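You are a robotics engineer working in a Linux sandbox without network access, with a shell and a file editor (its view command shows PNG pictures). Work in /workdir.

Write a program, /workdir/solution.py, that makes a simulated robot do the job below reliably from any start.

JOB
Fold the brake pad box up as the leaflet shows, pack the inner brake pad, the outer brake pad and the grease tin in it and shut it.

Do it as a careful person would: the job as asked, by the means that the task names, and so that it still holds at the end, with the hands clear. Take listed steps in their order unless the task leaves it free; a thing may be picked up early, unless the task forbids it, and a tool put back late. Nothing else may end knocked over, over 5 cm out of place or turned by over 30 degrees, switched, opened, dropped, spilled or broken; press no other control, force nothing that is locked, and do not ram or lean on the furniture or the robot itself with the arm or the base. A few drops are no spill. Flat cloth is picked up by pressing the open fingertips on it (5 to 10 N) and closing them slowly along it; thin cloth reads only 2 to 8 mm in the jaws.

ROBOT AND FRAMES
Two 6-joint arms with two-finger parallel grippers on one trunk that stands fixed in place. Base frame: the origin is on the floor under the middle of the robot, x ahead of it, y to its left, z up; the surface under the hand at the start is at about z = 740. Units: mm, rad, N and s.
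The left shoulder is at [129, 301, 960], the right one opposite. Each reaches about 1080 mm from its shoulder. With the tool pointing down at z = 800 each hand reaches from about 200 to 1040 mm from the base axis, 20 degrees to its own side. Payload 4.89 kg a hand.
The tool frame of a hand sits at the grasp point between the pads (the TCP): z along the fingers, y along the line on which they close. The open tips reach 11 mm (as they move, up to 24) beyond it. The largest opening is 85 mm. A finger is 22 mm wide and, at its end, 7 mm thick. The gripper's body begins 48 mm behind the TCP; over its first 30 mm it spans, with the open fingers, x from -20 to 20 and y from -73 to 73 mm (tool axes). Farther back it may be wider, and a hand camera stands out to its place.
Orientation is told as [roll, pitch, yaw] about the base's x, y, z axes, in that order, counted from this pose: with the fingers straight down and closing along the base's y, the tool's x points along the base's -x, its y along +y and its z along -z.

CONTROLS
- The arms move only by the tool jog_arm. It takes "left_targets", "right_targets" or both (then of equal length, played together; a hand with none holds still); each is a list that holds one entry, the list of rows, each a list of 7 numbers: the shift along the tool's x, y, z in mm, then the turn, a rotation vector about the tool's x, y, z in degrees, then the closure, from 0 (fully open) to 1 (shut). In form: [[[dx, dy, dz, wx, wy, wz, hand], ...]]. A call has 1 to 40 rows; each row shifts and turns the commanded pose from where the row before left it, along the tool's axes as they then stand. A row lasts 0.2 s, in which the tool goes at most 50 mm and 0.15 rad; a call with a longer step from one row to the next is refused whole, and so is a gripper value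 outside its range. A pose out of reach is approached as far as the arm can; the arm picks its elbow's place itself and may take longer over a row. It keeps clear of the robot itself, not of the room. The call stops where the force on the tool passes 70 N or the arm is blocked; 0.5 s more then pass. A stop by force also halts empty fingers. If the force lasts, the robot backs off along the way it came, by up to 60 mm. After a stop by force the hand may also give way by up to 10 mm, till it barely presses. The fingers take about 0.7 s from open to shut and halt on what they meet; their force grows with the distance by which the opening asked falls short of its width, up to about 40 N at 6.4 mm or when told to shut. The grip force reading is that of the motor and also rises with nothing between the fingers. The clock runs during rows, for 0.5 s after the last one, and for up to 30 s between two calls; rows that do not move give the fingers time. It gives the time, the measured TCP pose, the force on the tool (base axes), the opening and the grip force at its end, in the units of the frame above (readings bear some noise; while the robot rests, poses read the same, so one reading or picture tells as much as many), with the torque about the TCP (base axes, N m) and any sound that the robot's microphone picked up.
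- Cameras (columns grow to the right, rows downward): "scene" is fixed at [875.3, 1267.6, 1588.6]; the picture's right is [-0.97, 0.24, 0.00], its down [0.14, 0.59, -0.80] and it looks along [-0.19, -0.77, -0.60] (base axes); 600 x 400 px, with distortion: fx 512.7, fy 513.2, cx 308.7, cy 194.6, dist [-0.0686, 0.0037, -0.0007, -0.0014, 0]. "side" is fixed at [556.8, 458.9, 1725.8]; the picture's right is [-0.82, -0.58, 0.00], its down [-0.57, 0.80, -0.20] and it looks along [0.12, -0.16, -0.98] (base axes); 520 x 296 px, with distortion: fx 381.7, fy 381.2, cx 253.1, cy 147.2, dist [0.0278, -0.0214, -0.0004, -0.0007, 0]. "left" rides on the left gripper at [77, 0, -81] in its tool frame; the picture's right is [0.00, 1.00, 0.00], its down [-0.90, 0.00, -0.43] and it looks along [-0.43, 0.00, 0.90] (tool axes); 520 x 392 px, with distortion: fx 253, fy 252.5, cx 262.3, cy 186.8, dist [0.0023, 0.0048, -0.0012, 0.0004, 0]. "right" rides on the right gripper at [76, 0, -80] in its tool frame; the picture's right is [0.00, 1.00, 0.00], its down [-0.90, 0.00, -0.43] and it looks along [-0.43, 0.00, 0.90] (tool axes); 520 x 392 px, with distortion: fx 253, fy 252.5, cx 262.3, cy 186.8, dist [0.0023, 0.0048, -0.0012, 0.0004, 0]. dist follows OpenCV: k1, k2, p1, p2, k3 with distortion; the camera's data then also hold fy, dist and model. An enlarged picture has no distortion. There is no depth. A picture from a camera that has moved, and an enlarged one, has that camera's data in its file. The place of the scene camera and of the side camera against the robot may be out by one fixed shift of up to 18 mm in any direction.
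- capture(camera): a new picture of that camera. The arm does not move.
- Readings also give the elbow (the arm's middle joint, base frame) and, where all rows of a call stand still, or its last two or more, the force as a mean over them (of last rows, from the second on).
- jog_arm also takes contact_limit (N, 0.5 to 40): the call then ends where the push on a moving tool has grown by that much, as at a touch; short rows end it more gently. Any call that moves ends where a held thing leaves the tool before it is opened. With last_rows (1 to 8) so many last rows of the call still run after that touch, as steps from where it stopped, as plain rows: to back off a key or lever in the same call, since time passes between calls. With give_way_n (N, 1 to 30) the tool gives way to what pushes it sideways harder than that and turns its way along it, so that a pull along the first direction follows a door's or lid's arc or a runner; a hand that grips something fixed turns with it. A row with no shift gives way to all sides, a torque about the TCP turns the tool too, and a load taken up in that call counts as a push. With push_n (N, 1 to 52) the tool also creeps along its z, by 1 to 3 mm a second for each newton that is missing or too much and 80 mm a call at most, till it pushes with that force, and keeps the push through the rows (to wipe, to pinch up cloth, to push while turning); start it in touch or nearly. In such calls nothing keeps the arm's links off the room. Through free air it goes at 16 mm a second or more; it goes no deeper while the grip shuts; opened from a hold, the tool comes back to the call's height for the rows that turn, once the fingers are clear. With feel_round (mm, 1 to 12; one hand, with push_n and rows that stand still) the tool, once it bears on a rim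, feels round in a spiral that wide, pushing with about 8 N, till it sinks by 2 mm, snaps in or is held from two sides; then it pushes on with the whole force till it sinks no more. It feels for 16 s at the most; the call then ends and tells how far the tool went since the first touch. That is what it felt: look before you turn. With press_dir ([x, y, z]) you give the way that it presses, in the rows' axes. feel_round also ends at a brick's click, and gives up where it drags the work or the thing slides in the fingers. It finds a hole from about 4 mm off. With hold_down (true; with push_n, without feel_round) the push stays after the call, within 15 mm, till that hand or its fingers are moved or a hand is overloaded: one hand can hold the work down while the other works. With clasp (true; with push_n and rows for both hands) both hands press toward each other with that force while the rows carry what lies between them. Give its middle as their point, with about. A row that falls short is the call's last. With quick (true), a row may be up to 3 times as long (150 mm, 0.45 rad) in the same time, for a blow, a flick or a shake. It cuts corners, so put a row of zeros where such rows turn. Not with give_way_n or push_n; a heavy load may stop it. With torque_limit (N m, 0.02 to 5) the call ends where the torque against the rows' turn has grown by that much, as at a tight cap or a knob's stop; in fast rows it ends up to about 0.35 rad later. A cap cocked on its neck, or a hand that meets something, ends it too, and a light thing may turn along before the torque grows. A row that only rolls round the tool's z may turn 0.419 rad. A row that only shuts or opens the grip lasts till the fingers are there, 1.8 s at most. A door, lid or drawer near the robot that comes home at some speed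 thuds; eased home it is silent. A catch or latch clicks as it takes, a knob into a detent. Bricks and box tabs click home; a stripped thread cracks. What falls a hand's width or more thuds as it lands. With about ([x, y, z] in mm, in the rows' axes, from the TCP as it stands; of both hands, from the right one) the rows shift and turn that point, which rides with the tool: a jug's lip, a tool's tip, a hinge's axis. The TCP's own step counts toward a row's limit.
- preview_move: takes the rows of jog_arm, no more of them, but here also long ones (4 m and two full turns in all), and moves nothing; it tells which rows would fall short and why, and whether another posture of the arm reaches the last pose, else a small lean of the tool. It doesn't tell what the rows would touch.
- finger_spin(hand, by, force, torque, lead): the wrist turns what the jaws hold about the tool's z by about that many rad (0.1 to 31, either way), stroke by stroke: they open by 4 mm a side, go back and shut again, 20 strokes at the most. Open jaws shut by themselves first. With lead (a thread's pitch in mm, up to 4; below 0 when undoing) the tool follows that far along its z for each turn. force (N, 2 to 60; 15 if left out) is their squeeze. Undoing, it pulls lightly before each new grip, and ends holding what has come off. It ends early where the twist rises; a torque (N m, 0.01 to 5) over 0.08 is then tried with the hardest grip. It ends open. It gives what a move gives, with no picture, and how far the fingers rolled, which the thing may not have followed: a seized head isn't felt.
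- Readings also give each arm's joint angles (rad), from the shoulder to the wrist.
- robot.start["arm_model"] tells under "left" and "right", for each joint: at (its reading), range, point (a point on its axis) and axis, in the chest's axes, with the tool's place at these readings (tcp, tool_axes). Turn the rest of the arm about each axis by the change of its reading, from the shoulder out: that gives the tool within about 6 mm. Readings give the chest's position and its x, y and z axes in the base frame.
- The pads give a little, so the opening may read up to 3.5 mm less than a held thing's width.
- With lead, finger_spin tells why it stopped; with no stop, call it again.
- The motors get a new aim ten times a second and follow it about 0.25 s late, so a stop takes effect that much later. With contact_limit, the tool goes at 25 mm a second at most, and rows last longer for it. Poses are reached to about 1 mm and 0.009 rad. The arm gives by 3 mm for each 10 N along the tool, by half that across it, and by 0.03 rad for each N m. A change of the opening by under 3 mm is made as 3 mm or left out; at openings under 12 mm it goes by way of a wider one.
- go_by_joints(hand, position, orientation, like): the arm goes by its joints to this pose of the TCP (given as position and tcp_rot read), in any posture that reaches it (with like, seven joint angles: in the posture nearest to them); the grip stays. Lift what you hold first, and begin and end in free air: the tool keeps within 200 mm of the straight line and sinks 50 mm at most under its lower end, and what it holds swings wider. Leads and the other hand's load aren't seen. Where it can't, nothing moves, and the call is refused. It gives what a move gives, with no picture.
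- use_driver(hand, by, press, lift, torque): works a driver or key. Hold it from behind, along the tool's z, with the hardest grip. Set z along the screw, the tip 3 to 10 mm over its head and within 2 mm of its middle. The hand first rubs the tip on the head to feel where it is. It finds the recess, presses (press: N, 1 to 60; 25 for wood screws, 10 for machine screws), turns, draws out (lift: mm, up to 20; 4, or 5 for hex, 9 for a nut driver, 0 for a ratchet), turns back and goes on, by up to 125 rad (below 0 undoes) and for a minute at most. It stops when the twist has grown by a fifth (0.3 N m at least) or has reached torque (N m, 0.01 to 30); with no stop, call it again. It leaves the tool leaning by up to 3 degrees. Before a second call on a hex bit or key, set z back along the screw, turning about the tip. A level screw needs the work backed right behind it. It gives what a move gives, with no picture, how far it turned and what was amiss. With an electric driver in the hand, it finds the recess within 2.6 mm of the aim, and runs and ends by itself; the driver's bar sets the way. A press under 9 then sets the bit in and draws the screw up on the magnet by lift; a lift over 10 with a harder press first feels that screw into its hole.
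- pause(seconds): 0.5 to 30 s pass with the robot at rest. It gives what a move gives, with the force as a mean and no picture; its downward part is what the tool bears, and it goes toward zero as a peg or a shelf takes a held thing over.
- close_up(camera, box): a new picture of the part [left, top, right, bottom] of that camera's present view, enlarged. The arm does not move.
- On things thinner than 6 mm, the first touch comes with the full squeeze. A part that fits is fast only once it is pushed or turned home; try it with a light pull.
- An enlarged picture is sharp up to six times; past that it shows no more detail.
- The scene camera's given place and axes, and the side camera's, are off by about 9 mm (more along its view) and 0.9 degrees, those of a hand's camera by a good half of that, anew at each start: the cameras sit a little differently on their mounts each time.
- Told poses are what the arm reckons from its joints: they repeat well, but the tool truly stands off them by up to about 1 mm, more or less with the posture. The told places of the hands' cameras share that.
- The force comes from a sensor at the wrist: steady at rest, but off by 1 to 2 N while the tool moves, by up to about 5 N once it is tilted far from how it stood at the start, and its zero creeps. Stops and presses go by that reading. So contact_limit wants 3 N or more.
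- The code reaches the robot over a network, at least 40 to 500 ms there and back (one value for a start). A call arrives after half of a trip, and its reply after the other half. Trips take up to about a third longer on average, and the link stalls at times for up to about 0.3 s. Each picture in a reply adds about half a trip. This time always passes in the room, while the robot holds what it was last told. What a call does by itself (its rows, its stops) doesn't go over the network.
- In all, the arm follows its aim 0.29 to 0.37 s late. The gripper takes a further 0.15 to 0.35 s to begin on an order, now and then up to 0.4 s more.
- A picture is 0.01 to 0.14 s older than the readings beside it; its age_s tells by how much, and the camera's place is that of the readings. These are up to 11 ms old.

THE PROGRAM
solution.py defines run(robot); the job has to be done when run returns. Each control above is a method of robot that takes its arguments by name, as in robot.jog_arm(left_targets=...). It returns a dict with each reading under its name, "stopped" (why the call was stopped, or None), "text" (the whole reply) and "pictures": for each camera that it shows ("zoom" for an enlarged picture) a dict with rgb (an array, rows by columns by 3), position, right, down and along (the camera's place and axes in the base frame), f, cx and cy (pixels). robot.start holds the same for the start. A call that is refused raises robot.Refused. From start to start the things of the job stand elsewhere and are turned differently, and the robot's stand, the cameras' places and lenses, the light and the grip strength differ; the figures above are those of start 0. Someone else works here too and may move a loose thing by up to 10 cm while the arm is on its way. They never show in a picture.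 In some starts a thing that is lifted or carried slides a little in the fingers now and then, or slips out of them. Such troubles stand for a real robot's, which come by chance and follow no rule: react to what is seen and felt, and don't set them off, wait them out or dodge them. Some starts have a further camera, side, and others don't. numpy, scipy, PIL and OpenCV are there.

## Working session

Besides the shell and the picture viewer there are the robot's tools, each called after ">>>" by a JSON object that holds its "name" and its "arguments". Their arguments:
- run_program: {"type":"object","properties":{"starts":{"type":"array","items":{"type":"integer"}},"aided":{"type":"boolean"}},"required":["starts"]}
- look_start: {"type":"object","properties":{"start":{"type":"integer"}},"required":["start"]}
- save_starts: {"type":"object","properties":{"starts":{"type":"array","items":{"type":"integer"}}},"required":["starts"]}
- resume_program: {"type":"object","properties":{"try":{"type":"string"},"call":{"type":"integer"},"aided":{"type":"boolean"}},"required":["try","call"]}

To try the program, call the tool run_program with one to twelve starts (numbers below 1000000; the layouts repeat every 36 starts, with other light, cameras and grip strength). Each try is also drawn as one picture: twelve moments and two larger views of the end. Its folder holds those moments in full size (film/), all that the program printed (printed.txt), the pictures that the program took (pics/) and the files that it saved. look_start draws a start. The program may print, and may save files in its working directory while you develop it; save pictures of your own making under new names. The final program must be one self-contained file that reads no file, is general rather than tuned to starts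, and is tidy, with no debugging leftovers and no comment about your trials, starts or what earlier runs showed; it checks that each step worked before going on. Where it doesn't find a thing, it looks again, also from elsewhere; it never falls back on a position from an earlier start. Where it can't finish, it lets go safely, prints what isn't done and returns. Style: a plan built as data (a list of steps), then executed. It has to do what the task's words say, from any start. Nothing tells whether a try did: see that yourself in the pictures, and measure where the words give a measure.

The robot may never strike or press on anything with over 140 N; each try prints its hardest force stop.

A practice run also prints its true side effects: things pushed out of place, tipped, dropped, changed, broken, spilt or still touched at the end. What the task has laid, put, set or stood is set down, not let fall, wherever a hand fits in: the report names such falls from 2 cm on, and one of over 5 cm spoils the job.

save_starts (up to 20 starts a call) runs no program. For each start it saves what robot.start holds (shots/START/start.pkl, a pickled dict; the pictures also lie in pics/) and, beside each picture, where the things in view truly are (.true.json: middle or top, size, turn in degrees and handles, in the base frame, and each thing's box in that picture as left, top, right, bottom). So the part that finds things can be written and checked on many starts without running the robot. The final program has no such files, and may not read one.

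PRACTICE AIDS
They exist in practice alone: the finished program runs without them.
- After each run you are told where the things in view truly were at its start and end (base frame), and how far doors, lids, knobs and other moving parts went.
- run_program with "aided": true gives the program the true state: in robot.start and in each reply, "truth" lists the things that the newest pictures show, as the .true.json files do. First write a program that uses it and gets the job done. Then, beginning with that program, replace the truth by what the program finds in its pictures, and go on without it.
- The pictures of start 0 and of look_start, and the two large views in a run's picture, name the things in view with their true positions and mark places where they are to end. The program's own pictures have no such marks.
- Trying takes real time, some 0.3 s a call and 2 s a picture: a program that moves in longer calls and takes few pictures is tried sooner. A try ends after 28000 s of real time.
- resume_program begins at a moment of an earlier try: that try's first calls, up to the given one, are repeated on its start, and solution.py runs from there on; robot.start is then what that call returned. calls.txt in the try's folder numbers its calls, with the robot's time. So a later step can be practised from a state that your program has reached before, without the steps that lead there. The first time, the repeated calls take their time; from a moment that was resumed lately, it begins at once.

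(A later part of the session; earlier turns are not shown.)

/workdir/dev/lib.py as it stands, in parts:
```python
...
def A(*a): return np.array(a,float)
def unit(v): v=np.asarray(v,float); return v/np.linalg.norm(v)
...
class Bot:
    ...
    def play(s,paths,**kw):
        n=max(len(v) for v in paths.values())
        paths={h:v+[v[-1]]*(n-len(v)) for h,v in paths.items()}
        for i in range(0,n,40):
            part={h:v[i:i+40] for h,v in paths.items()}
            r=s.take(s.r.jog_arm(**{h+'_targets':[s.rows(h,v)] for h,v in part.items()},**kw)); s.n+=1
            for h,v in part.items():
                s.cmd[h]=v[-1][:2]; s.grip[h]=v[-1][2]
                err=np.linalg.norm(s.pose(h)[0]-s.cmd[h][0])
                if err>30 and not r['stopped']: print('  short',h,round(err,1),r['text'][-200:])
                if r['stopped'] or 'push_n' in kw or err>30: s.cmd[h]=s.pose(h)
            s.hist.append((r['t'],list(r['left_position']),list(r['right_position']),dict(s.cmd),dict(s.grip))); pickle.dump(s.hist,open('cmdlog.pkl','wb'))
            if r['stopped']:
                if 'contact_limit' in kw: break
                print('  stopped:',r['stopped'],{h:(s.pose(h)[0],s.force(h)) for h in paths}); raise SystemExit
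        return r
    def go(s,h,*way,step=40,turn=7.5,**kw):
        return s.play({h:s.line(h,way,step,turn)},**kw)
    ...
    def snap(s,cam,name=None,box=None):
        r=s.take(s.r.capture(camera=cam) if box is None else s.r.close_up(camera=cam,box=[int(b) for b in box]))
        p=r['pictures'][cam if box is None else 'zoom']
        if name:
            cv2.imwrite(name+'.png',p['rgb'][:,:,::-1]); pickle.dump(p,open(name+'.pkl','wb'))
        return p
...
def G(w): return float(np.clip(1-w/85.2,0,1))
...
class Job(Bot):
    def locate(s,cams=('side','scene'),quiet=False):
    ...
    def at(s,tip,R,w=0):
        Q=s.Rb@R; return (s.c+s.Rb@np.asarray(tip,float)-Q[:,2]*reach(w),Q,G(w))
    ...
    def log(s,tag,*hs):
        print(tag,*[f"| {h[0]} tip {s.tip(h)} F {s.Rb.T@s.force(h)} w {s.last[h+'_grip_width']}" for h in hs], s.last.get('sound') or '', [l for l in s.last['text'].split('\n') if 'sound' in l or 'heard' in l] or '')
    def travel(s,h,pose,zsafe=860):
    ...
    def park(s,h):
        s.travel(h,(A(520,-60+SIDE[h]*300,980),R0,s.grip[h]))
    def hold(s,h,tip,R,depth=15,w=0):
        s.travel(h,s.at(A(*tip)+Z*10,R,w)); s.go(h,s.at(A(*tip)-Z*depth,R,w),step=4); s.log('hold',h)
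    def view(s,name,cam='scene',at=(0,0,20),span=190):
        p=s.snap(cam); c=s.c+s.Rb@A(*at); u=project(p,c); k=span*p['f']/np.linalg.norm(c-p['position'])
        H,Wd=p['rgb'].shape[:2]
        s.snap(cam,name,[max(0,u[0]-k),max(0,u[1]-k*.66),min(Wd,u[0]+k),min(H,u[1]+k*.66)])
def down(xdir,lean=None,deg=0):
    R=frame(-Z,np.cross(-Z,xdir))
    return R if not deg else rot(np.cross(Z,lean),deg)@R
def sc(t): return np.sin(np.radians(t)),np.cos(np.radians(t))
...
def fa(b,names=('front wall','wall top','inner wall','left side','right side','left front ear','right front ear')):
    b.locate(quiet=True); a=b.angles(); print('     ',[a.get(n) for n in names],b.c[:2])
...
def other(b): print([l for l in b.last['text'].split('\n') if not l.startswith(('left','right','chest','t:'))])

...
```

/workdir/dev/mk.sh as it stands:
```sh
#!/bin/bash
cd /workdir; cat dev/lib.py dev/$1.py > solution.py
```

>>> {"name": "resume_program", "arguments": {"try": "027_start23", "call": 69, "aided": true}}

```text
start 23: the program ran to its end; ended at 292 s after 46 calls; force stops 0; side effects: none; picture: runs/028_start23/film.png
truly, at the start (base frame, mm): brake pad box middle [624.0, -117.0, 741.0], turned 91.0 degrees; inner brake pad middle [1053.0, -308.0, 749.0], turned -116.0 degrees; brake pad box inside top [622.0, -117.0, 743.0], turned 91.0 degrees; outer brake pad middle [889.0, -267.0, 749.0], turned -6.0 degrees; grease tin middle [752.0, -313.0, 749.0], turned -32.0 degrees; box leaflet middle [718.0, -519.0, 873.0], turned -178.0 degrees; brake pad box right back ear middle [527.0, -6.0, 741.0], turned to 0.0 degrees (shut 90.0, open 0.0); brake pad box right side middle [622.0, -4.0, 741.0], turned to 0.0 degrees (shut 90.0, open 0.0); brake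 pad box right lid wing middle [433.0, -17.0, 741.0], turned to 0.0 degrees (shut 90.0, open 0.0); brake pad box back wall middle [528.0, -119.0, 741.0], turned to -0.0 degrees (shut 90.0, open 0.0); brake pad box right front ear middle [720.0, -3.0, 741.0], turned to -0.0 degrees (shut 90.0, open 0.0); brake pad box lid middle [438.0, -120.0, 741.0], turned to 0.0 degrees (shut 90.0, open 0.0); brake pad box front wall middle [720.0, -116.0, 741.0], turned to -0.0 degrees (shut 90.0, open 0.0); brake pad box left back ear middle [531.0, -231.0, 741.0], turned to 0.0 degrees (shut 90.0, open 0.0); brake pad box wall top middle [745.0, -115.0, 741.0], turned to -0.0 degrees (shut 90.0, open 0.0); brake pad box left side middle [626.0, -230.0, 741.0], turned to 0.0 degrees (shut 90.0, open 0.0)
truly, at the end (base frame, mm): brake pad box middle [635.0, -114.0, 741.0], turned 95.0 degrees; inner brake pad middle [1053.0, -308.0, 749.0], turned -116.0 degrees; brake pad box inside top [634.0, -114.0, 743.0], turned 95.0 degrees; outer brake pad middle [889.0, -267.0, 749.0], turned -6.0 degrees; grease tin middle [752.0, -313.0, 749.0], turned -32.0 degrees; brake pad box left lid wing middle [457.0, -234.0, 742.0], turned to 0.0 degrees (shut 90.0, open 0.0); brake pad box left back ear middle [570.0, -187.0, 762.0], turned to 86.4 degrees (shut 90.0, open 0.0); brake pad box left side middle [644.0, -205.0, 763.0], turned to 91.7 degrees (shut 90.0, open 0.0); box leaflet middle [718.0, -519.0, 873.0], turned -178.0 degrees; brake pad box back wall middle [540.0, -123.0, 742.0], turned to 0.1 degrees (shut 90.0, open 0.0); brake pad box lid middle [450.0, -131.0, 742.0], turned to -0.1 degrees (shut 90.0, open 0.0); brake pad box left front ear middle [712.0, -171.0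, 762.0], turned to 88.6 degrees (shut 90.0, open 0.0); brake pad box right side middle [627.0, -24.0, 763.0], turned to 91.1 degrees (shut 90.0, open 0.0); brake pad box lid flap middle [364.0, -139.0, 742.0], turned to -0.0 degrees (shut 90.0, open 0.0); brake pad box right back ear middle [557.0, -54.0, 762.0], turned to 86.6 degrees (shut 90.0, open 0.0); brake pad box right lid wing middle [438.0, -29.0, 742.0], turned to 0.0 degrees (shut 90.0, open 0.0)
truly, parts that move: brake pad box right back ear turns from 90 (shut) to 0 (open) degrees: 0 at the start, -44.6 to 155.1 on the way, 86.6 at the end; brake pad box right side turns from 90 (shut) to 0 (open) degrees: 0 at the start, 0 to 95.2 on the way, 91.1 at the end; brake pad box right lid wing turns from 90 (shut) to 0 (open) degrees: 0 at the start, 0 to 0 on the way, 0 at the end; brake pad box back wall turns from 90 (shut) to 0 (open) degrees: -0 at the start, -0 to 0.3 on the way, 0.1 at the end; brake pad box right front ear turns from 90 (shut) to 0 (open) degrees: -0 at the start, -44.5 to 154.8 on the way, 88 at the end; brake pad box lid turns from 90 (shut) to 0 (open) degrees: 0 at the start, -0.3 to 0 on the way, -0.1 at the end; brake pad box front wall turns from 90 (shut) to 0 (open) degrees: -0 at the start, -0.2 to 90.6 on the way, 52 at the end; brake pad box left back ear turns from 90 (shut) to 0 (open) degrees: 0 at the start, -44.5 to 155 on the way, 86.4 at the end
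cmd restored
    box [ 628.  -117.4] 91.1 tilt 0 {'R side': 92, 'R back ear': 87, 'R front ear': 87, 'L front ear': 89, 'L back ear': 87, 'L side': 92}
hold | l tip [14.3 40.4  4.6] F [ 4.8  6.9 29. ] w 0.0  
lifted | r tip [  -0.9 -149.5   39.6] F [ -2.5 -10.4  11.7] w 0.0  
      [-0.2, 26.2, 42.0, 92.1, 92.0, 88.6, 86.6] [ 626.8 -118.2]
p | r tip [-14.3 -65.4  56.6] F [ 1.2 -0.2  6.8] w 0.0  
      [83.3, 39.0, 43.4, 92.1, 91.1, 89.4, 89.3] [ 627.6 -118.2]
in -44 51 | r tip [-14.2 -33.2  52.9] F [-0.1 -2.1  2. ] w 0.0  
[]
      [90.6, 44.8, 41.0, 92.1, 91.1, 90.0, 90.1] [ 627.8 -118.2]
in -43 35 | r tip [-14.2 -32.4  39.2] F [-0.3 -1.   5.6] w 0.0  
[]
      [90.4, 67.9, 42.2, 92.1, 91.1, 89.8, 89.8] [ 627.8 -118.2]
in -43 6 | r tip [-13.9 -31.    7.5] F [0.6 2.9 2.2] w 0.0  
[]
      [90.1, 97.9, 45.8, 91.8, 91.1, 89.6, 89.6] [ 628.  -118.2]
in -52 7 | r tip [-14.1 -37.8   5.3] F [ 1.5  6.3 -3.1] w 0.0  
[]
      [88.4, 97.3, 55.8, 91.8, 91.1, 89.5, 89.5] [ 629.  -118.4]
in -60 8.5 | r tip [-13.2 -43.    6.2] F [ 2.9 13.  -2.2] w 0.0  
[]
      [88.5, 96.8, 61.1, 91.8, 91.1, 89.5, 89.5] [ 632.  -117.6]
in -66 10 | r tip [-13.3 -49.1   9. ] F [ 3.  15.1 -0.4] w 0.0  
[]
      [88.4, 88.1, 74.0, 91.7, 91.1, 89.5, 89.5] [ 637.  -116.4]
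in -71 10 | r tip [-13.7 -52.6  10.3] F [ 0.3 21.9  5.2] w 0.0  
[]
      [88.7, 75.0, 95.0, 91.7, 91.1, 89.5, 89.5] [ 640.4 -115. ]
      [52.0, 56.2, 52.5, 91.7, 91.1, 88.6, 88.0] [ 638.8 -115. ]
      [None, None, None, 91.7, 91.1, 88.6, None] [ 635.4 -114.1]
```

```bash
cd /workdir
cat >> dev/lib.py <<'EOF'
def lift2(b,h,H,out,L,R,pre=7,end=2.5,top=45,half=11):
    P=lambda r,z: b.at(H+out*(r+half)+Z*z,R)
    b.travel(h,P(L+6,12))
    b.go(h,P(L+6,-2)+(4,),P(L+1,-2)+(2,),P(L-pre,-5)+(2,),P(L-pre,-5)); b.log('pre',h)
    way=[P(L-pre,-1)+(1,)]
    for t in np.arange(2,top+.1,2):
        s_,c_=sc(t); k=np.interp(t,[8,28],[pre,end]); way.append(P((L-k)*c_,-1+(L-1.3*k)*s_))
    b.go(h,*way); b.log('lifted',h); b.fa()
    b.go(h,P(L+8,-1+(L-k*1.3)*s_)+(8,))
def front(b,pre=7,end=2.5):
    b.hold('left',(15,40,3),down(X,unit(A(1,1,0)),20),depth=14)
    h='right'
    lift2(b,h,A(0,-117,0),-Y,46,down(-Y),pre,end,top=50); b.fa()
    R=down(-X); W=50
    P=lambda y,z,w=W: b.at((-10,y-w/2,z),R,w)
    b.travel(h,P(-183,4),zsafe=800)
    b.go(h,*[P(y,z) for y,z in ((-173,4),(-163,12),(-153,24),(-138,37),(-123,47),(-108,55),(-91,62))],step=3); b.log('p',h); b.fa()
    for y,z in ((-76,66),(-62,64),(-52,58),(-45,50),(-43,35),(-43,5)):
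        q=b.go(h,P(y,z),step=3,contact_limit=25); b.log(f'in {y} {z}',h); b.fa()
        if q['stopped']: raise SystemExit
    for y,z,w in ((-43,5,34),(-52,5,25),(-59,7,18),(-63,9,13),(-70.7,10,0),(-70.7,4,0)):
        b.go(h,P(y,z,w),P(y,z,w),P(y,z,w),P(y,z,w),step=3); b.log(f'pinch {y} {z} {w}',h); other(b); b.fa()
    return P
EOF
cat > dev/e14.py <<'EOF'
def run(robot):
    b=Job(robot); b.locate(); h='right'; P=front(b)
    b.view('v1',span=130)
    b.go(h,*[P(-70.7+w/2,6,w) for w in (10,14,18,24,30,30)]); other(b); b.fa()
    b.go(h,P(-55,120,30),step=15); b.park('right'); b.park('left'); b.fa(); b.view('v2',span=130)
EOF
dev/mk.sh e14
```

```text
(no output)
```

>>> {"name": "resume_program", "arguments": {"try": "027_start23", "call": 69, "aided": true}}

```text
start 23: the program ran to its end; ended at 303 s after 65 calls; force stops 0; side effects: none; picture: runs/029_start23/film.png
truly, at the start (base frame, mm): brake pad box middle [624.0, -117.0, 741.0], turned 91.0 degrees; inner brake pad middle [1053.0, -308.0, 749.0], turned -116.0 degrees; brake pad box inside top [622.0, -117.0, 743.0], turned 91.0 degrees; outer brake pad middle [889.0, -267.0, 749.0], turned -6.0 degrees; grease tin middle [752.0, -313.0, 749.0], turned -32.0 degrees; box leaflet middle [718.0, -519.0, 873.0], turned -178.0 degrees; brake pad box right back ear middle [527.0, -6.0, 741.0], turned to 0.0 degrees (shut 90.0, open 0.0); brake pad box right side middle [622.0, -4.0, 741.0], turned to 0.0 degrees (shut 90.0, open 0.0); brake pad box right lid wing middle [433.0, -17.0, 741.0], turned to 0.0 degrees (shut 90.0, open 0.0); brake pad box back wall middle [528.0, -119.0, 741.0], turned to -0.0 degrees (shut 90.0, open 0.0); brake pad box right front ear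 middle [720.0, -3.0, 741.0], turned to -0.0 degrees (shut 90.0, open 0.0); brake pad box lid middle [438.0, -120.0, 741.0], turned to 0.0 degrees (shut 90.0, open 0.0); brake pad box front wall middle [720.0, -116.0, 741.0], turned to -0.0 degrees (shut 90.0, open 0.0); brake pad box left back ear middle [531.0, -231.0, 741.0], turned to 0.0 degrees (shut 90.0, open 0.0); brake pad box wall top middle [745.0, -115.0, 741.0], turned to -0.0 degrees (shut 90.0, open 0.0); brake pad box left side middle [626.0, -230.0, 741.0], turned to 0.0 degrees (shut 90.0, open 0.0)
truly, at the end (base frame, mm): brake pad box middle [629.0, -118.0, 741.0], turned 91.0 degrees; inner brake pad middle [1053.0, -308.0, 749.0], turned -116.0 degrees; brake pad box inside top [627.0, -118.0, 743.0], turned 91.0 degrees; outer brake pad middle [889.0, -267.0, 749.0], turned -6.0 degrees; grease tin middle [752.0, -313.0, 749.0], turned -32.0 degrees; brake pad box left back ear middle [557.0, -185.0, 762.0], turned to 86.5 degrees (shut 90.0, open 0.0); brake pad box left side middle [630.0, -208.0, 763.0], turned to 92.0 degrees (shut 90.0, open 0.0); brake pad box left lid wing middle [441.0, -224.0, 742.0], turned to -0.0 degrees (shut 90.0, open 0.0); box leaflet middle [718.0, -519.0, 873.0], turned -178.0 degrees; brake pad box left front ear middle [701.0, -180.0, 762.0], turned to 88.5 degrees (shut 90.0, open 0.0); brake pad box back wall middle [533.0, -119.0, 742.0], turned to 0.0 degrees (shut 90.0, open 0.0); brake pad box lid middle [442.0, -121.0, 742.0], turned to -0.1 degrees (shut 90.0, open 0.0); brake pad box right side middle [627.0, -27.0, 763.0], turned to 91.9 degrees (shut 90.0, open 0.0); brake pad box right lid wing middle [438.0, -17.0, 742.0], turned to 0.0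 degrees (shut 90.0, open 0.0); brake pad box right back ear middle [555.0, -52.0, 762.0], turned to 86.7 degrees (shut 90.0, open 0.0); brake pad box lid flap middle [356.0, -122.0, 742.0], turned to -0.0 degrees (shut 90.0, open 0.0)
truly, parts that move: brake pad box right back ear turns from 90 (shut) to 0 (open) degrees: 0 at the start, 0 to 86.8 on the way, 86.7 at the end; brake pad box right side turns from 90 (shut) to 0 (open) degrees: 0 at the start, 0 to 92.1 on the way, 91.9 at the end; brake pad box right lid wing turns from 90 (shut) to 0 (open) degrees: 0 at the start, 0 to 0 on the way, 0 at the end; brake pad box back wall turns from 90 (shut) to 0 (open) degrees: -0 at the start, -0 to 0.2 on the way, 0 at the end; brake pad box right front ear turns from 90 (shut) to 0 (open) degrees: -0 at the start, -0 to 86.6 on the way, 86.5 at the end; brake pad box lid turns from 90 (shut) to 0 (open) degrees: 0 at the start, -0.2 to 0 on the way, -0.1 at the end; brake pad box front wall turns from 90 (shut) to 0 (open) degrees: -0 at the start, -0 to 2.5 on the way, 1 at the end; brake pad box left back ear turns from 90 (shut) to 0 (open) degrees: 0 at the start, 0 to 86.6 on the way, 86.5 at the end
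cmd restored
    box [ 628.  -117.4] 91.1 tilt 0 {'R side': 92, 'R back ear': 87, 'R front ear': 87, 'L front ear': 89, 'L back ear': 87, 'L side': 92}
hold | l tip [14.3 40.4  4.6] F [ 4.8  6.6 29.4] w 0.0  
pre | r tip [  -1.  -175.2   -0. ] F [ -1.2 -21.    1.4] w 0.0  
lifted | r tip [  -1.3 -160.1   36.9] F [-2.4 -9.4  3.2] w 0.0  
      [1.2, 34.6, 14.6, 92.1, 91.9, 88.6, 86.6] [ 627.  -118.2]
      [-0.0, 13.5, 0.4, 92.1, 91.9, 88.6, 86.6] [ 627.  -118.2]
p | r tip [  -9.  -117.2   63.7] F [ 0.5 -0.7  0.1] w 50.4  
      [1.1, 14.4, 1.2, 92.1, 91.9, 88.6, 86.5] [ 628.  -118.2]
in -76 66 | r tip [  -8.7 -102.1   68.1] F [ 0.3 -0.3 -0.2] w 50.4  
      [1.1, 14.4, 1.2, 92.1, 91.9, 88.6, 86.5] [ 628.  -118.2]
in -62 64 | r tip [ -8.9 -87.9  65.9] F [ 0.3 -0.8  0. ] w 49.9  
      [1.0, 14.4, 1.2, 92.1, 91.9, 88.6, 86.5] [ 628.2 -118.2]
in -52 58 | r tip [ -9.5 -78.5  59.9] F [ 0.1 -0.7  0.5] w 50.4  
      [1.0, 14.4, 1.2, 92.1, 91.9, 88.6, 86.5] [ 628.2 -118.2]
in -45 50 | r tip [ -9.4 -71.2  52.5] F [ 0.4 -0.5  0.1] w 50.4  
      [1.0, 14.4, 1.1, 92.1, 91.9, 88.6, 86.5] [ 628.2 -118.4]
in -43 35 | r tip [ -9.3 -69.4  36.7] F [ 0.4 -0.2  0.6] w 49.9  
      [1.0, 14.4, 1.1, 92.1, 91.9, 88.6, 86.5] [ 628.2 -118.4]
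in -43 5 | r tip [ -9.5 -69.1   7.3] F [ 0.6 -0.2  0.7] w 49.9  
      [1.0, 14.4, 1.1, 92.1, 91.9, 88.6, 86.5] [ 628.4 -118.4]
pinch -43 5 34 | r tip [ -9.4 -61.3   6.3] F [ 0.2 -0.6  0.1] w 34.0  
[]
      [1.0, 14.4, 1.1, 92.1, 91.9, 88.6, 86.5] [ 628.6 -118.4]
pinch -52 5 25 | r tip [ -9.2 -65.6   7.1] F [0.4 0.2 0. ] w 25.3  
[]
      [1.0, 14.4, 1.1, 92.1, 91.9, 88.5, 86.5] [ 628.8 -118.4]
pinch -59 7 18 | r tip [ -9.1 -69.6   8.7] F [0.3 0.2 0.1] w 17.9  
[]
      [1.0, 14.4, 1.1, 92.0, 91.9, 88.5, 86.5] [ 628.8 -118.4]
pinch -63 9 13 | r tip [ -9.5 -71.1  11.1] F [ 0.6 -0.  -0.1] w 13.1  
[]
      [1.0, 14.3, 1.1, 92.0, 91.9, 88.5, 86.5] [ 628.8 -118.4]
pinch -70.7 10 0 | r tip [ -9.8 -72.   11.6] F [ 0.4  0.2 -0.2] w 0.0  
[]
      [1.0, 14.3, 1.1, 92.0, 91.9, 88.5, 86.5] [ 628.8 -118.4]
pinch -70.7 4 0 | r tip [ -8.9 -71.5   5.9] F [ 0.3 -0.2  0.3] w 0.0  
[]
      [1.0, 14.3, 1.1, 92.0, 91.9, 88.5, 86.5] [ 628.8 -118.4]
[]
      [1.0, 14.3, 1.1, 92.0, 91.9, 88.5, 86.5] [ 629.  -118.4]
      [None, None, None, 92.0, 91.9, 88.5, None] [ 628.5 -117.7]
```

```bash
cd /workdir; cat >> dev/lib.py <<'EOF'
def front(b,pre=7,end=2.5):
    b.hold('left',(15,40,3),down(X,unit(A(1,1,0)),20),depth=14)
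    h='right'; R=down(-Y)
    lift2(b,h,A(0,-117,0),-Y,46,R,pre,end,top=56); b.fa()
    P=lambda y,z: b.at((0,y-11,z),R)
    b.go(h,P(-170,0),step=8)
    for seg in (((-162,0),(-156,8),(-150,14),(-140,24)),((-125,38),(-110,50)),((-95,59),(-78,65),(-62,66))):
        b.go(h,*[P(y,z) for y,z in seg],step=3); b.log('p',h); b.fa()
    b.go(h,P(-90,66),P(-125,60),step=8); b.fa()
    R=down(-X); W=50
    P=lambda y,z,w=W: b.at((-10,y-w/2,z),R,w)
    b.travel(h,P(-135,59),zsafe=800); print('resume',b.last['t'])
    for y,z in ((-108,60),(-91,63),(-76,65),(-62,63),(-52,57),(-45,49),(-43,35),(-43,4)):
        q=b.go(h,P(y,z),step=3,contact_limit=25); b.log(f'in {y} {z}',h); b.fa()
        if q['stopped']: raise SystemExit
    for y,z,w in ((-43,3,34),(-52,3,25),(-59,5,18),(-63,7,13),(-70.7,8,0),(-70.7,2,0)):
        b.go(h,P(y,z,w),P(y,z,w),P(y,z,w),P(y,z,w),step=3); b.log(f'pinch {y} {z} {w}',h); other(b); b.fa()
    return P
EOF
dev/mk.sh e14
```

```text
(no output)
```

>>> {"name": "resume_program", "arguments": {"try": "027_start23", "call": 69, "aided": true}}

```text
start 23: the program ran to its end; ended at 294 s after 57 calls; force stops 0; side effects: pad box is still touched; pad box front is still touched; pad box inner is still touched; picture: runs/030_start23/film.png
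truly, at the start (base frame, mm): brake pad box middle [624.0, -117.0, 741.0], turned 91.0 degrees; inner brake pad middle [1053.0, -308.0, 749.0], turned -116.0 degrees; brake pad box inside top [622.0, -117.0, 743.0], turned 91.0 degrees; outer brake pad middle [889.0, -267.0, 749.0], turned -6.0 degrees; grease tin middle [752.0, -313.0, 749.0], turned -32.0 degrees; box leaflet middle [718.0, -519.0, 873.0], turned -178.0 degrees; brake pad box right back ear middle [527.0, -6.0, 741.0], turned to 0.0 degrees (shut 90.0, open 0.0); brake pad box right side middle [622.0, -4.0, 741.0], turned to 0.0 degrees (shut 90.0, open 0.0); brake pad box right lid wing middle [433.0, -17.0, 741.0], turned to 0.0 degrees (shut 90.0, open 0.0); brake pad box back wall middle [528.0, -119.0, 741.0], turned to -0.0 degrees (shut 90.0, open 0.0); brake pad box right front ear middle [720.0, -3.0, 741.0], turned to -0.0 degrees (shut 90.0, open 0.0); brake pad box lid middle [438.0, -120.0, 741.0], turned to 0.0 degrees (shut 90.0, open 0.0); brake pad box front wall middle [720.0, -116.0, 741.0], turned to -0.0 degrees (shut 90.0, open 0.0); brake pad box left back ear middle [531.0, -231.0, 741.0], turned to 0.0 degrees (shut 90.0, open 0.0); brake pad box wall top middle [745.0, -115.0, 741.0], turned to -0.0 degrees (shut 90.0, open 0.0); brake pad box left side middle [626.0, -230.0, 741.0], turned to 0.0 degrees (shut 90.0, open 0.0)
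truly, at the end (base frame, mm): brake pad box middle [633.0, -118.0, 741.0], turned 91.0 degrees; inner brake pad middle [1053.0, -308.0, 749.0], turned -116.0 degrees; brake pad box inside top [631.0, -118.0, 743.0], turned 91.0 degrees; outer brake pad middle [889.0, -267.0, 749.0], turned -6.0 degrees; grease tin middle [752.0, -313.0, 749.0], turned -32.0 degrees; brake pad box inner wall middle [693.0, -116.0, 764.0], turned to 59.7 degrees (shut 90.0, open 0.0); brake pad box wall top middle [705.0, -116.0, 784.0], turned to 97.7 degrees (shut 90.0, open 0.0); brake pad box front wall middle [708.0, -116.0, 763.0], turned to 88.5 degrees (shut 90.0, open 0.0); brake pad box right back ear middle [559.0, -53.0, 762.0], turned to 86.7 degrees (shut 90.0, open 0.0); brake pad box left front ear middle [705.0, -180.0, 762.0], turned to 89.5 degrees (shut 90.0, open 0.0); brake pad box back wall middle [537.0, -120.0, 742.0], turned to 0.1 degrees (shut 90.0, open 0.0); brake pad box right front ear middle [702.0, -52.0, 762.0], turned to 89.5 degrees (shut 90.0, open 0.0); brake pad box right side middle [631.0, -27.0, 763.0], turned to 91.1 degrees (shut 90.0, open 0.0); brake pad box left back ear middle [562.0, -186.0, 762.0], turned to 86.5 degrees (shut 90.0, open 0.0); brake pad box left side middle [635.0, -209.0, 763.0], turned to 91.8 degrees (shut 90.0, open 0.0); brake pad box lid middle [447.0, -123.0, 742.0], turned to -0.1 degrees (shut 90.0, open 0.0)
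truly, parts that move: brake pad box right back ear turns from 90 (shut) to 0 (open) degrees: 0 at the start, 0 to 86.8 on the way, 86.7 at the end; brake pad box right side turns from 90 (shut) to 0 (open) degrees: 0 at the start, 0 to 92.1 on the way, 91.1 at the end; brake pad box right lid wing turns from 90 (shut) to 0 (open) degrees: 0 at the start, 0 to 0 on the way, 0 at the end; brake pad box back wall turns from 90 (shut) to 0 (open) degrees: -0 at the start, -0 to 0.2 on the way, 0.1 at the end; brake pad box right front ear turns from 90 (shut) to 0 (open) degrees: -0 at the start, -0 to 90 on the way, 89.5 at the end; brake pad box lid turns from 90 (shut) to 0 (open) degrees: 0 at the start, -0.2 to 0 on the way, -0.1 at the end; brake pad box front wall turns from 90 (shut) to 0 (open) degrees: -0 at the start, -0 to 90.6 on the way, 88.5 at the end; brake pad box left back ear turns from 90 (shut) to 0 (open) degrees: 0 at the start, 0 to 86.6 on the way, 86.5 at the end
cmd restored
    box [ 628.  -117.4] 91.1 tilt 0 {'R side': 92, 'R back ear': 87, 'R front ear': 87, 'L front ear': 89, 'L back ear': 87, 'L side': 92}
hold | l tip [14.1 40.8  4.6] F [ 4.9  6.5 29.3] w 0.0  
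pre | r tip [  -1.4 -175.1    0.2] F [ -0.4 -21.8   0.8] w 0.0  
lifted | r tip [  -0.8 -155.5   39. ] F [-1.4 -7.6  3.5] w 0.0  
      [0.8, 41.6, 14.6, 92.1, 91.9, 88.6, 86.6] [ 626.8 -118.2]
      [-0.0, 18.3, 0.5, 92.1, 91.9, 88.6, 86.6] [ 627.2 -118.2]
p | r tip [   0.1 -153.2   29. ] F [ 0.6 -6.6  2.6] w 0.0  
      [0.4, 50.1, 11.9, 92.1, 91.9, 88.6, 86.6] [ 627.8 -118.2]
p | r tip [   0.2 -122.4   52.7] F [ 1.8 -4.5  0.1] w 0.0  
      [25.9, 61.6, 9.6, 92.1, 91.4, 88.6, 87.0] [ 627.8 -118.2]
p | r tip [  0.2 -73.3  69. ] F [ 0.4 -2.2  0.6] w 0.0  
      [77.4, 50.1, 5.9, 92.1, 91.1, 89.2, 89.1] [ 628.  -118.2]
      [39.0, 32.8, 1.5, 92.1, 91.1, 88.6, 87.4] [ 628.  -118.2]
resume 259.4
in -108 60 | r tip [  -9.5 -133.5   62.7] F [ 1.2 -1.6  0.5] w 49.9  
      [56.5, 39.6, 2.3, 92.1, 91.0, 88.6, 88.2] [ 628.2 -118.4]
in -91 63 | r tip [ -10.1 -116.3   64.9] F [ 0.6 -1.7 -0.1] w 49.9  
      [69.0, 40.8, 2.6, 92.1, 91.0, 88.9, 88.7] [ 628.4 -118.4]
in -76 65 | r tip [  -9.9 -101.    67.2] F [ 0.2 -2.2  0.1] w 49.9  
      [79.6, 41.4, 2.9, 92.1, 91.0, 89.3, 89.1] [ 628.6 -118.4]
in -62 63 | r tip [-10.  -87.3  65.2] F [ 0.3 -2.1  0.7] w 49.9  
      [89.5, 42.4, 3.0, 92.1, 91.0, 89.6, 89.6] [ 628.6 -118.4]
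in -52 57 | r tip [-10.  -77.2  60. ] F [ 0.5 -2.2  1.8] w 50.8  
      [90.6, 50.2, 4.8, 92.1, 91.0, 90.0, 90.0] [ 628.8 -118.4]
in -45 49 | r tip [-10.2 -69.3  52.6] F [-0.  -0.4  4.6] w 52.4  
      [90.6, 60.7, 7.3, 92.0, 91.0, 90.0, 90.0] [ 628.8 -118.4]
in -43 35 | r tip [ -9.9 -67.6  39.4] F [0.6 0.9 4.9] w 52.4  
      [90.0, 89.0, 9.8, 91.8, 91.0, 89.6, 89.6] [ 628.8 -118.4]
in -43 4 | r tip [ -9.5 -65.5   8.7] F [1.1 6.3 5.7] w 56.8  
      [88.9, 98.3, 56.5, 91.8, 91.1, 89.6, 89.5] [ 629.8 -118.4]
pinch -43 3 34 | r tip [ -9.6 -58.7   7.3] F [0.8 1.  3.5] w 45.5  
[]
      [88.5, 98.0, 59.3, 91.8, 91.1, 89.5, 89.5] [ 629.8 -118.4]
pinch -52 3 25 | r tip [ -9.2 -60.3   8.4] F [ 0.7 13.1  6. ] w 44.9  
[]
      [88.5, 97.9, 59.4, 91.8, 91.1, 89.5, 89.5] [ 631.  -118.4]
  stopped: stopped in row 4 (right hand): the held thing left the tool; the commanded pose is now the measured one {'right': (array([ 693.1, -125.8,  774.9]), array([-2.8,  1.3,  5.4]))}
```

```bash
cd /workdir; ls runs/030_start23/film runs/030_start23/pics | tail -30; tail -12 runs/030_start23/calls.txt
```

```text
131_scene.json
131_scene.png
133_side.json
133_side.png
134_scene.json
134_scene.png
136_side.json
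136_side.png
137_scene.json
137_scene.png
139_side.json
139_side.png
140_scene.json
140_scene.png
142_side.json
142_side.png
143_scene.json
143_scene.png
145_side.json
145_side.png
146_scene.json
146_scene.png
148_side.json
148_side.png
149_scene.json
149_scene.png
151_side.json
151_side.png
152_scene.json
152_scene.png
115 280.8 s capture
116 281.4 s capture
117 285.3 s jog_arm
118 285.6 s capture
119 286.1 s capture
120 288.3 s jog_arm
121 288.6 s capture
122 289.1 s capture
123 291.3 s jog_arm
124 291.6 s capture
125 292.1 s capture
126 294.1 s jog_arm
```

View /workdir/runs/030_start23/film.png

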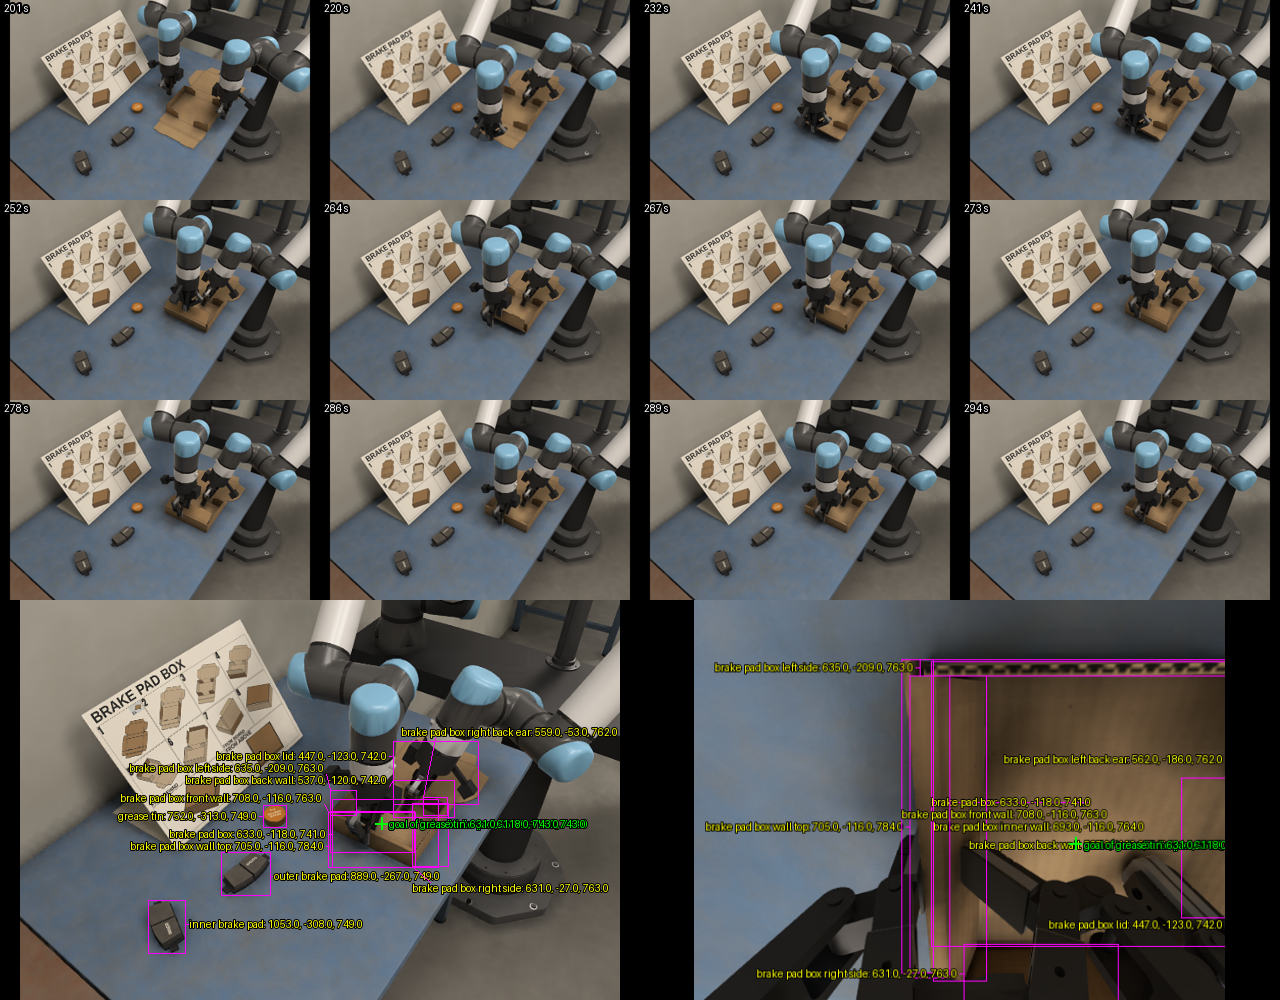

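```bash
cd /workdir
sed -i "s/if 'contact_limit' in kw: break/if 'contact_limit' in kw or 'held thing' in r['stopped']: print('   (',r['stopped'][:70],')'); break/" dev/lib.py
cat > dev/e15.py <<'EOF'
def run(robot):
    b=Job(robot); b.locate(); h='right'; R=down(-X)
    P=lambda y,z,w=0,g=None: b.at((-10,y,z),R,w)[:2]+(G(w) if g is None else g,)
    b.snap('right','w0')
    for y,z,w in ((-66,3,30),(-68,4,20),(-70.7,6,12),(-70.7,8,10),(-70.7,2,10)):
        b.go(h,*[P(y,z,w,1)]*5,step=3); b.log(f'pinch {y} {z} {w}',h); other(b); b.fa()
    b.snap('right','w1')
    b.go(h,*[P(-70.7,4,w) for w in (14,14,14,18,18,24,30,30)]); other(b); b.fa()
    b.go(h,P(-70,120,30),step=15); b.park('right'); b.park('left'); b.fa(); b.view('v2',span=130)
EOF
dev/mk.sh e15
```

```text
(no output)
```

>>> {"name": "resume_program", "arguments": {"try": "030_start23", "call": 117, "aided": true}}

```text
start 23: the program ran to its end; ended at 337 s after 29 calls; force stops 0; side effects: none; picture: runs/031_start23/film.png
truly, at the start (base frame, mm): brake pad box middle [624.0, -117.0, 741.0], turned 91.0 degrees; inner brake pad middle [1053.0, -308.0, 749.0], turned -116.0 degrees; brake pad box inside top [622.0, -117.0, 743.0], turned 91.0 degrees; outer brake pad middle [889.0, -267.0, 749.0], turned -6.0 degrees; grease tin middle [752.0, -313.0, 749.0], turned -32.0 degrees; box leaflet middle [718.0, -519.0, 873.0], turned -178.0 degrees; brake pad box right back ear middle [527.0, -6.0, 741.0], turned to 0.0 degrees (shut 90.0, open 0.0); brake pad box right side middle [622.0, -4.0, 741.0], turned to 0.0 degrees (shut 90.0, open 0.0); brake pad box right lid wing middle [433.0, -17.0, 741.0], turned to 0.0 degrees (shut 90.0, open 0.0); brake pad box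 back wall middle [528.0, -119.0, 741.0], turned to -0.0 degrees (shut 90.0, open 0.0); brake pad box right front ear middle [720.0, -3.0, 741.0], turned to -0.0 degrees (shut 90.0, open 0.0); brake pad box lid middle [438.0, -120.0, 741.0], turned to 0.0 degrees (shut 90.0, open 0.0); brake pad box front wall middle [720.0, -116.0, 741.0], turned to -0.0 degrees (shut 90.0, open 0.0); brake pad box left back ear middle [531.0, -231.0, 741.0], turned to 0.0 degrees (shut 90.0, open 0.0); brake pad box wall top middle [745.0, -115.0, 741.0], turned to -0.0 degrees (shut 90.0, open 0.0); brake pad box left side middle [626.0, -230.0, 741.0], turned to 0.0 degrees (shut 90.0, open 0.0)
truly, at the end (base frame, mm): brake pad box middle [678.0, -119.0, 741.0], turned 92.0 degrees; inner brake pad middle [1053.0, -308.0, 749.0], turned -116.0 degrees; brake pad box inside top [676.0, -119.0, 743.0], turned 92.0 degrees; outer brake pad middle [889.0, -267.0, 749.0], turned -6.0 degrees; grease tin middle [752.0, -313.0, 749.0], turned -32.0 degrees; brake pad box left lid wing middle [493.0, -230.0, 742.0], turned to 0.1 degrees (shut 90.0, open 0.0); brake pad box left back ear middle [608.0, -189.0, 762.0], turned to 86.3 degrees (shut 90.0, open 0.0); box leaflet middle [718.0, -519.0, 873.0], turned -178.0 degrees; brake pad box left side middle [681.0, -210.0, 763.0], turned to 91.7 degrees (shut 90.0, open 0.0); brake pad box lid middle [492.0, -127.0, 741.0], turned to -0.0 degrees (shut 90.0, open 0.0); brake pad box back wall middle [582.0, -123.0, 741.0], turned to 0.0 degrees (shut 90.0, open 0.0); brake pad box lid flap middle [406.0, -130.0, 741.0], turned to -0.0 degrees (shut 90.0, open 0.0); brake pad box right lid wing middle [485.0, -24.0, 742.0], turned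 to 0.1 degrees (shut 90.0, open 0.0); brake pad box left front ear middle [752.0, -180.0, 762.0], turned to 88.6 degrees (shut 90.0, open 0.0); brake pad box right back ear middle [603.0, -55.0, 762.0], turned to 86.5 degrees (shut 90.0, open 0.0); brake pad box right side middle [674.0, -28.0, 763.0], turned to 91.1 degrees (shut 90.0, open 0.0)
truly, parts that move: brake pad box right back ear turns from 90 (shut) to 0 (open) degrees: 0 at the start, 0 to 86.8 on the way, 86.5 at the end; brake pad box right side turns from 90 (shut) to 0 (open) degrees: 0 at the start, 0 to 92.1 on the way, 91.1 at the end; brake pad box right lid wing turns from 90 (shut) to 0 (open) degrees: 0 at the start, 0 to 0.1 on the way, 0.1 at the end; brake pad box back wall turns from 90 (shut) to 0 (open) degrees: -0 at the start, -0 to 0.2 on the way, 0 at the end; brake pad box right front ear turns from 90 (shut) to 0 (open) degrees: -0 at the start, -0 to 90 on the way, 88 at the end; brake pad box lid turns from 90 (shut) to 0 (open) degrees: 0 at the start, -0.2 to 0 on the way, -0 at the end; brake pad box front wall turns from 90 (shut) to 0 (open) degrees: -0 at the start, -0 to 90.6 on the way, 52 at the end; brake pad box left back ear turns from 90 (shut) to 0 (open) degrees: 0 at the start, 0 to 86.6 on the way, 86.3 at the end
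cmd restored
    box [ 629.8 -118.4] 91.0 tilt 0 {'inner wall': 56, 'front wall': 89, 'wall top': 98, 'R back ear': 87, 'L front ear': 90, 'R front ear': 90, 'R side': 91, 'L back ear': 86, 'L side': 92}
pinch -66 3 30 | r tip [ -9.3 -61.    8.9] F [ 0.7 14.9  9.8] w 44.4  
[]
      [88.5, 98.0, 59.4, 91.8, 91.1, 89.5, 89.5] [ 632.  -118.4]
   ( stopped in row 4 (right hand): the held thing left the tool; the comma )
pinch -68 4 20 | r tip [ -8.5 -61.   10.9] F [1.  2.2 4.3] w 42.8  
['stopped in row 4 (right hand): the held thing left the tool; the commanded pose is now the measured one']
      [88.5, 97.7, 59.6, 91.8, 91.1, 89.5, 89.5] [ 633.8 -117.8]
pinch -70.7 6 12 | r tip [ -9.9 -69.6  10.9] F [0.  7.  9.7] w 43.2  
[]
      [88.5, 97.7, 59.7, 91.8, 91.1, 89.5, 89.5] [ 644.  -118.2]
pinch -70.7 8 10 | r tip [-10.1 -69.7  10.8] F [1.1 5.8 7.1] w 43.2  
[]
      [88.5, 97.7, 59.7, 91.8, 91.1, 89.5, 89.5] [ 654.2 -118.6]
pinch -70.7 2 10 | r tip [ -9.7 -69.7   8.6] F [ 1.2  8.1 12.3] w 44.9  
[]
      [88.5, 97.7, 59.7, 91.8, 91.1, 89.5, 89.5] [ 664.8 -118.8]
[]
      [88.5, 97.6, 59.8, 91.7, 91.1, 89.5, 89.5] [ 676.  -118.8]
   ( stopped in row 4 (right hand): the held thing left the tool; the comma )
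      [None, None, None, 91.7, 91.1, 88.6, None] [ 678.  -119.3]
```

```bash
cd /workdir; python3 -c "
import cv2,numpy as np
a=cv2.imread('runs/031_start23/w0.png');b=cv2.imread('runs/031_start23/w1.png')
im=np.hstack([a,b]); im=(255*(im/255.)**.6).astype('uint8'); cv2.imwrite('tmp/a.png',cv2.resize(im,None,fx=1.4,fy=1.4))"
```

```text
(no output)
```

View /workdir/tmp/a.png

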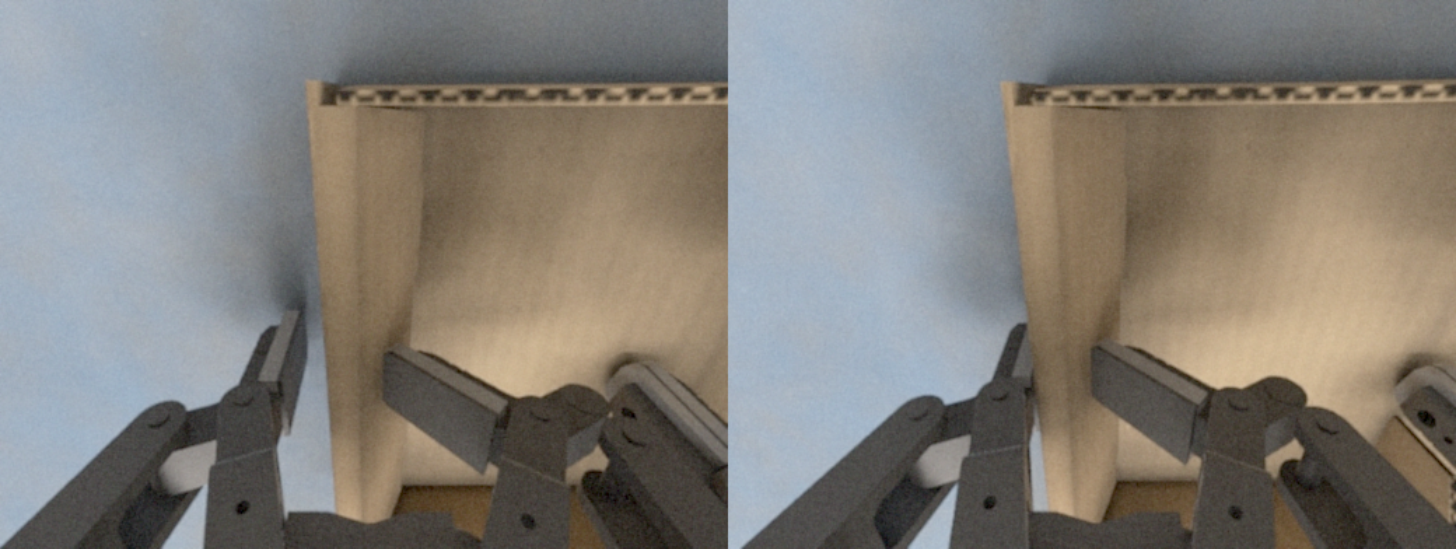

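```bash
cd /workdir
cat >> dev/lib.py <<'EOF'
def front(b,pre=7,end=2.5):
    Rh=down(X,unit(A(1,1,0)),20)
    b.hold('left',(15,40,3),Rh,depth=14)
    h='right'; R=down(-Y)
    lift2(b,h,A(0,-117,0),-Y,46,R,pre,end,top=56)
    P=lambda y,z: b.at((0,y-11,z),R)
    b.go(h,P(-170,0),step=8)
    b.go(h,*[P(y,z) for y,z in ((-162,0),(-156,8),(-150,14),(-140,24),(-125,38),(-110,50),(-95,59),(-78,63),(-62,62),(-50,57),(-43,50))],step=3); b.log('p',h); b.fa()
    b.go(h,P(-22,49),P(-21,35),P(-21,4),step=3); b.log('down',h); b.fa()
    b.go('left',(b.cmd['left'][0]+b.Rb@A(0,5,-8),None),step=2); b.log('hold','left'); print('resume',b.last['t'])
    home(b)
    return P
def home(b):
    h='right'; R=down(-Y); P=lambda y,z: b.at((0,y-11,z),R)
    for y,z in ((-50,4),(-57,8),(-63,12),(-69,16),(-75,19),(-75,10),(-75,3)):
        q=b.go(h,P(y+22,z),step=3); b.log(f'in {y} {z}',h,'left'); other(b); b.fa()
    return P
EOF
cat > dev/e14.py <<'EOF'
def run(robot):
    b=Job(robot); b.locate(); h='right'; P=front(b)
    b.view('v1',span=130)
    b.go(h,P(-25,10),P(-25,120),step=8); b.fa(); b.park('right'); b.park('left'); b.fa(); b.view('v2',span=130)
EOF
dev/mk.sh e14
```

```text
(no output)
```

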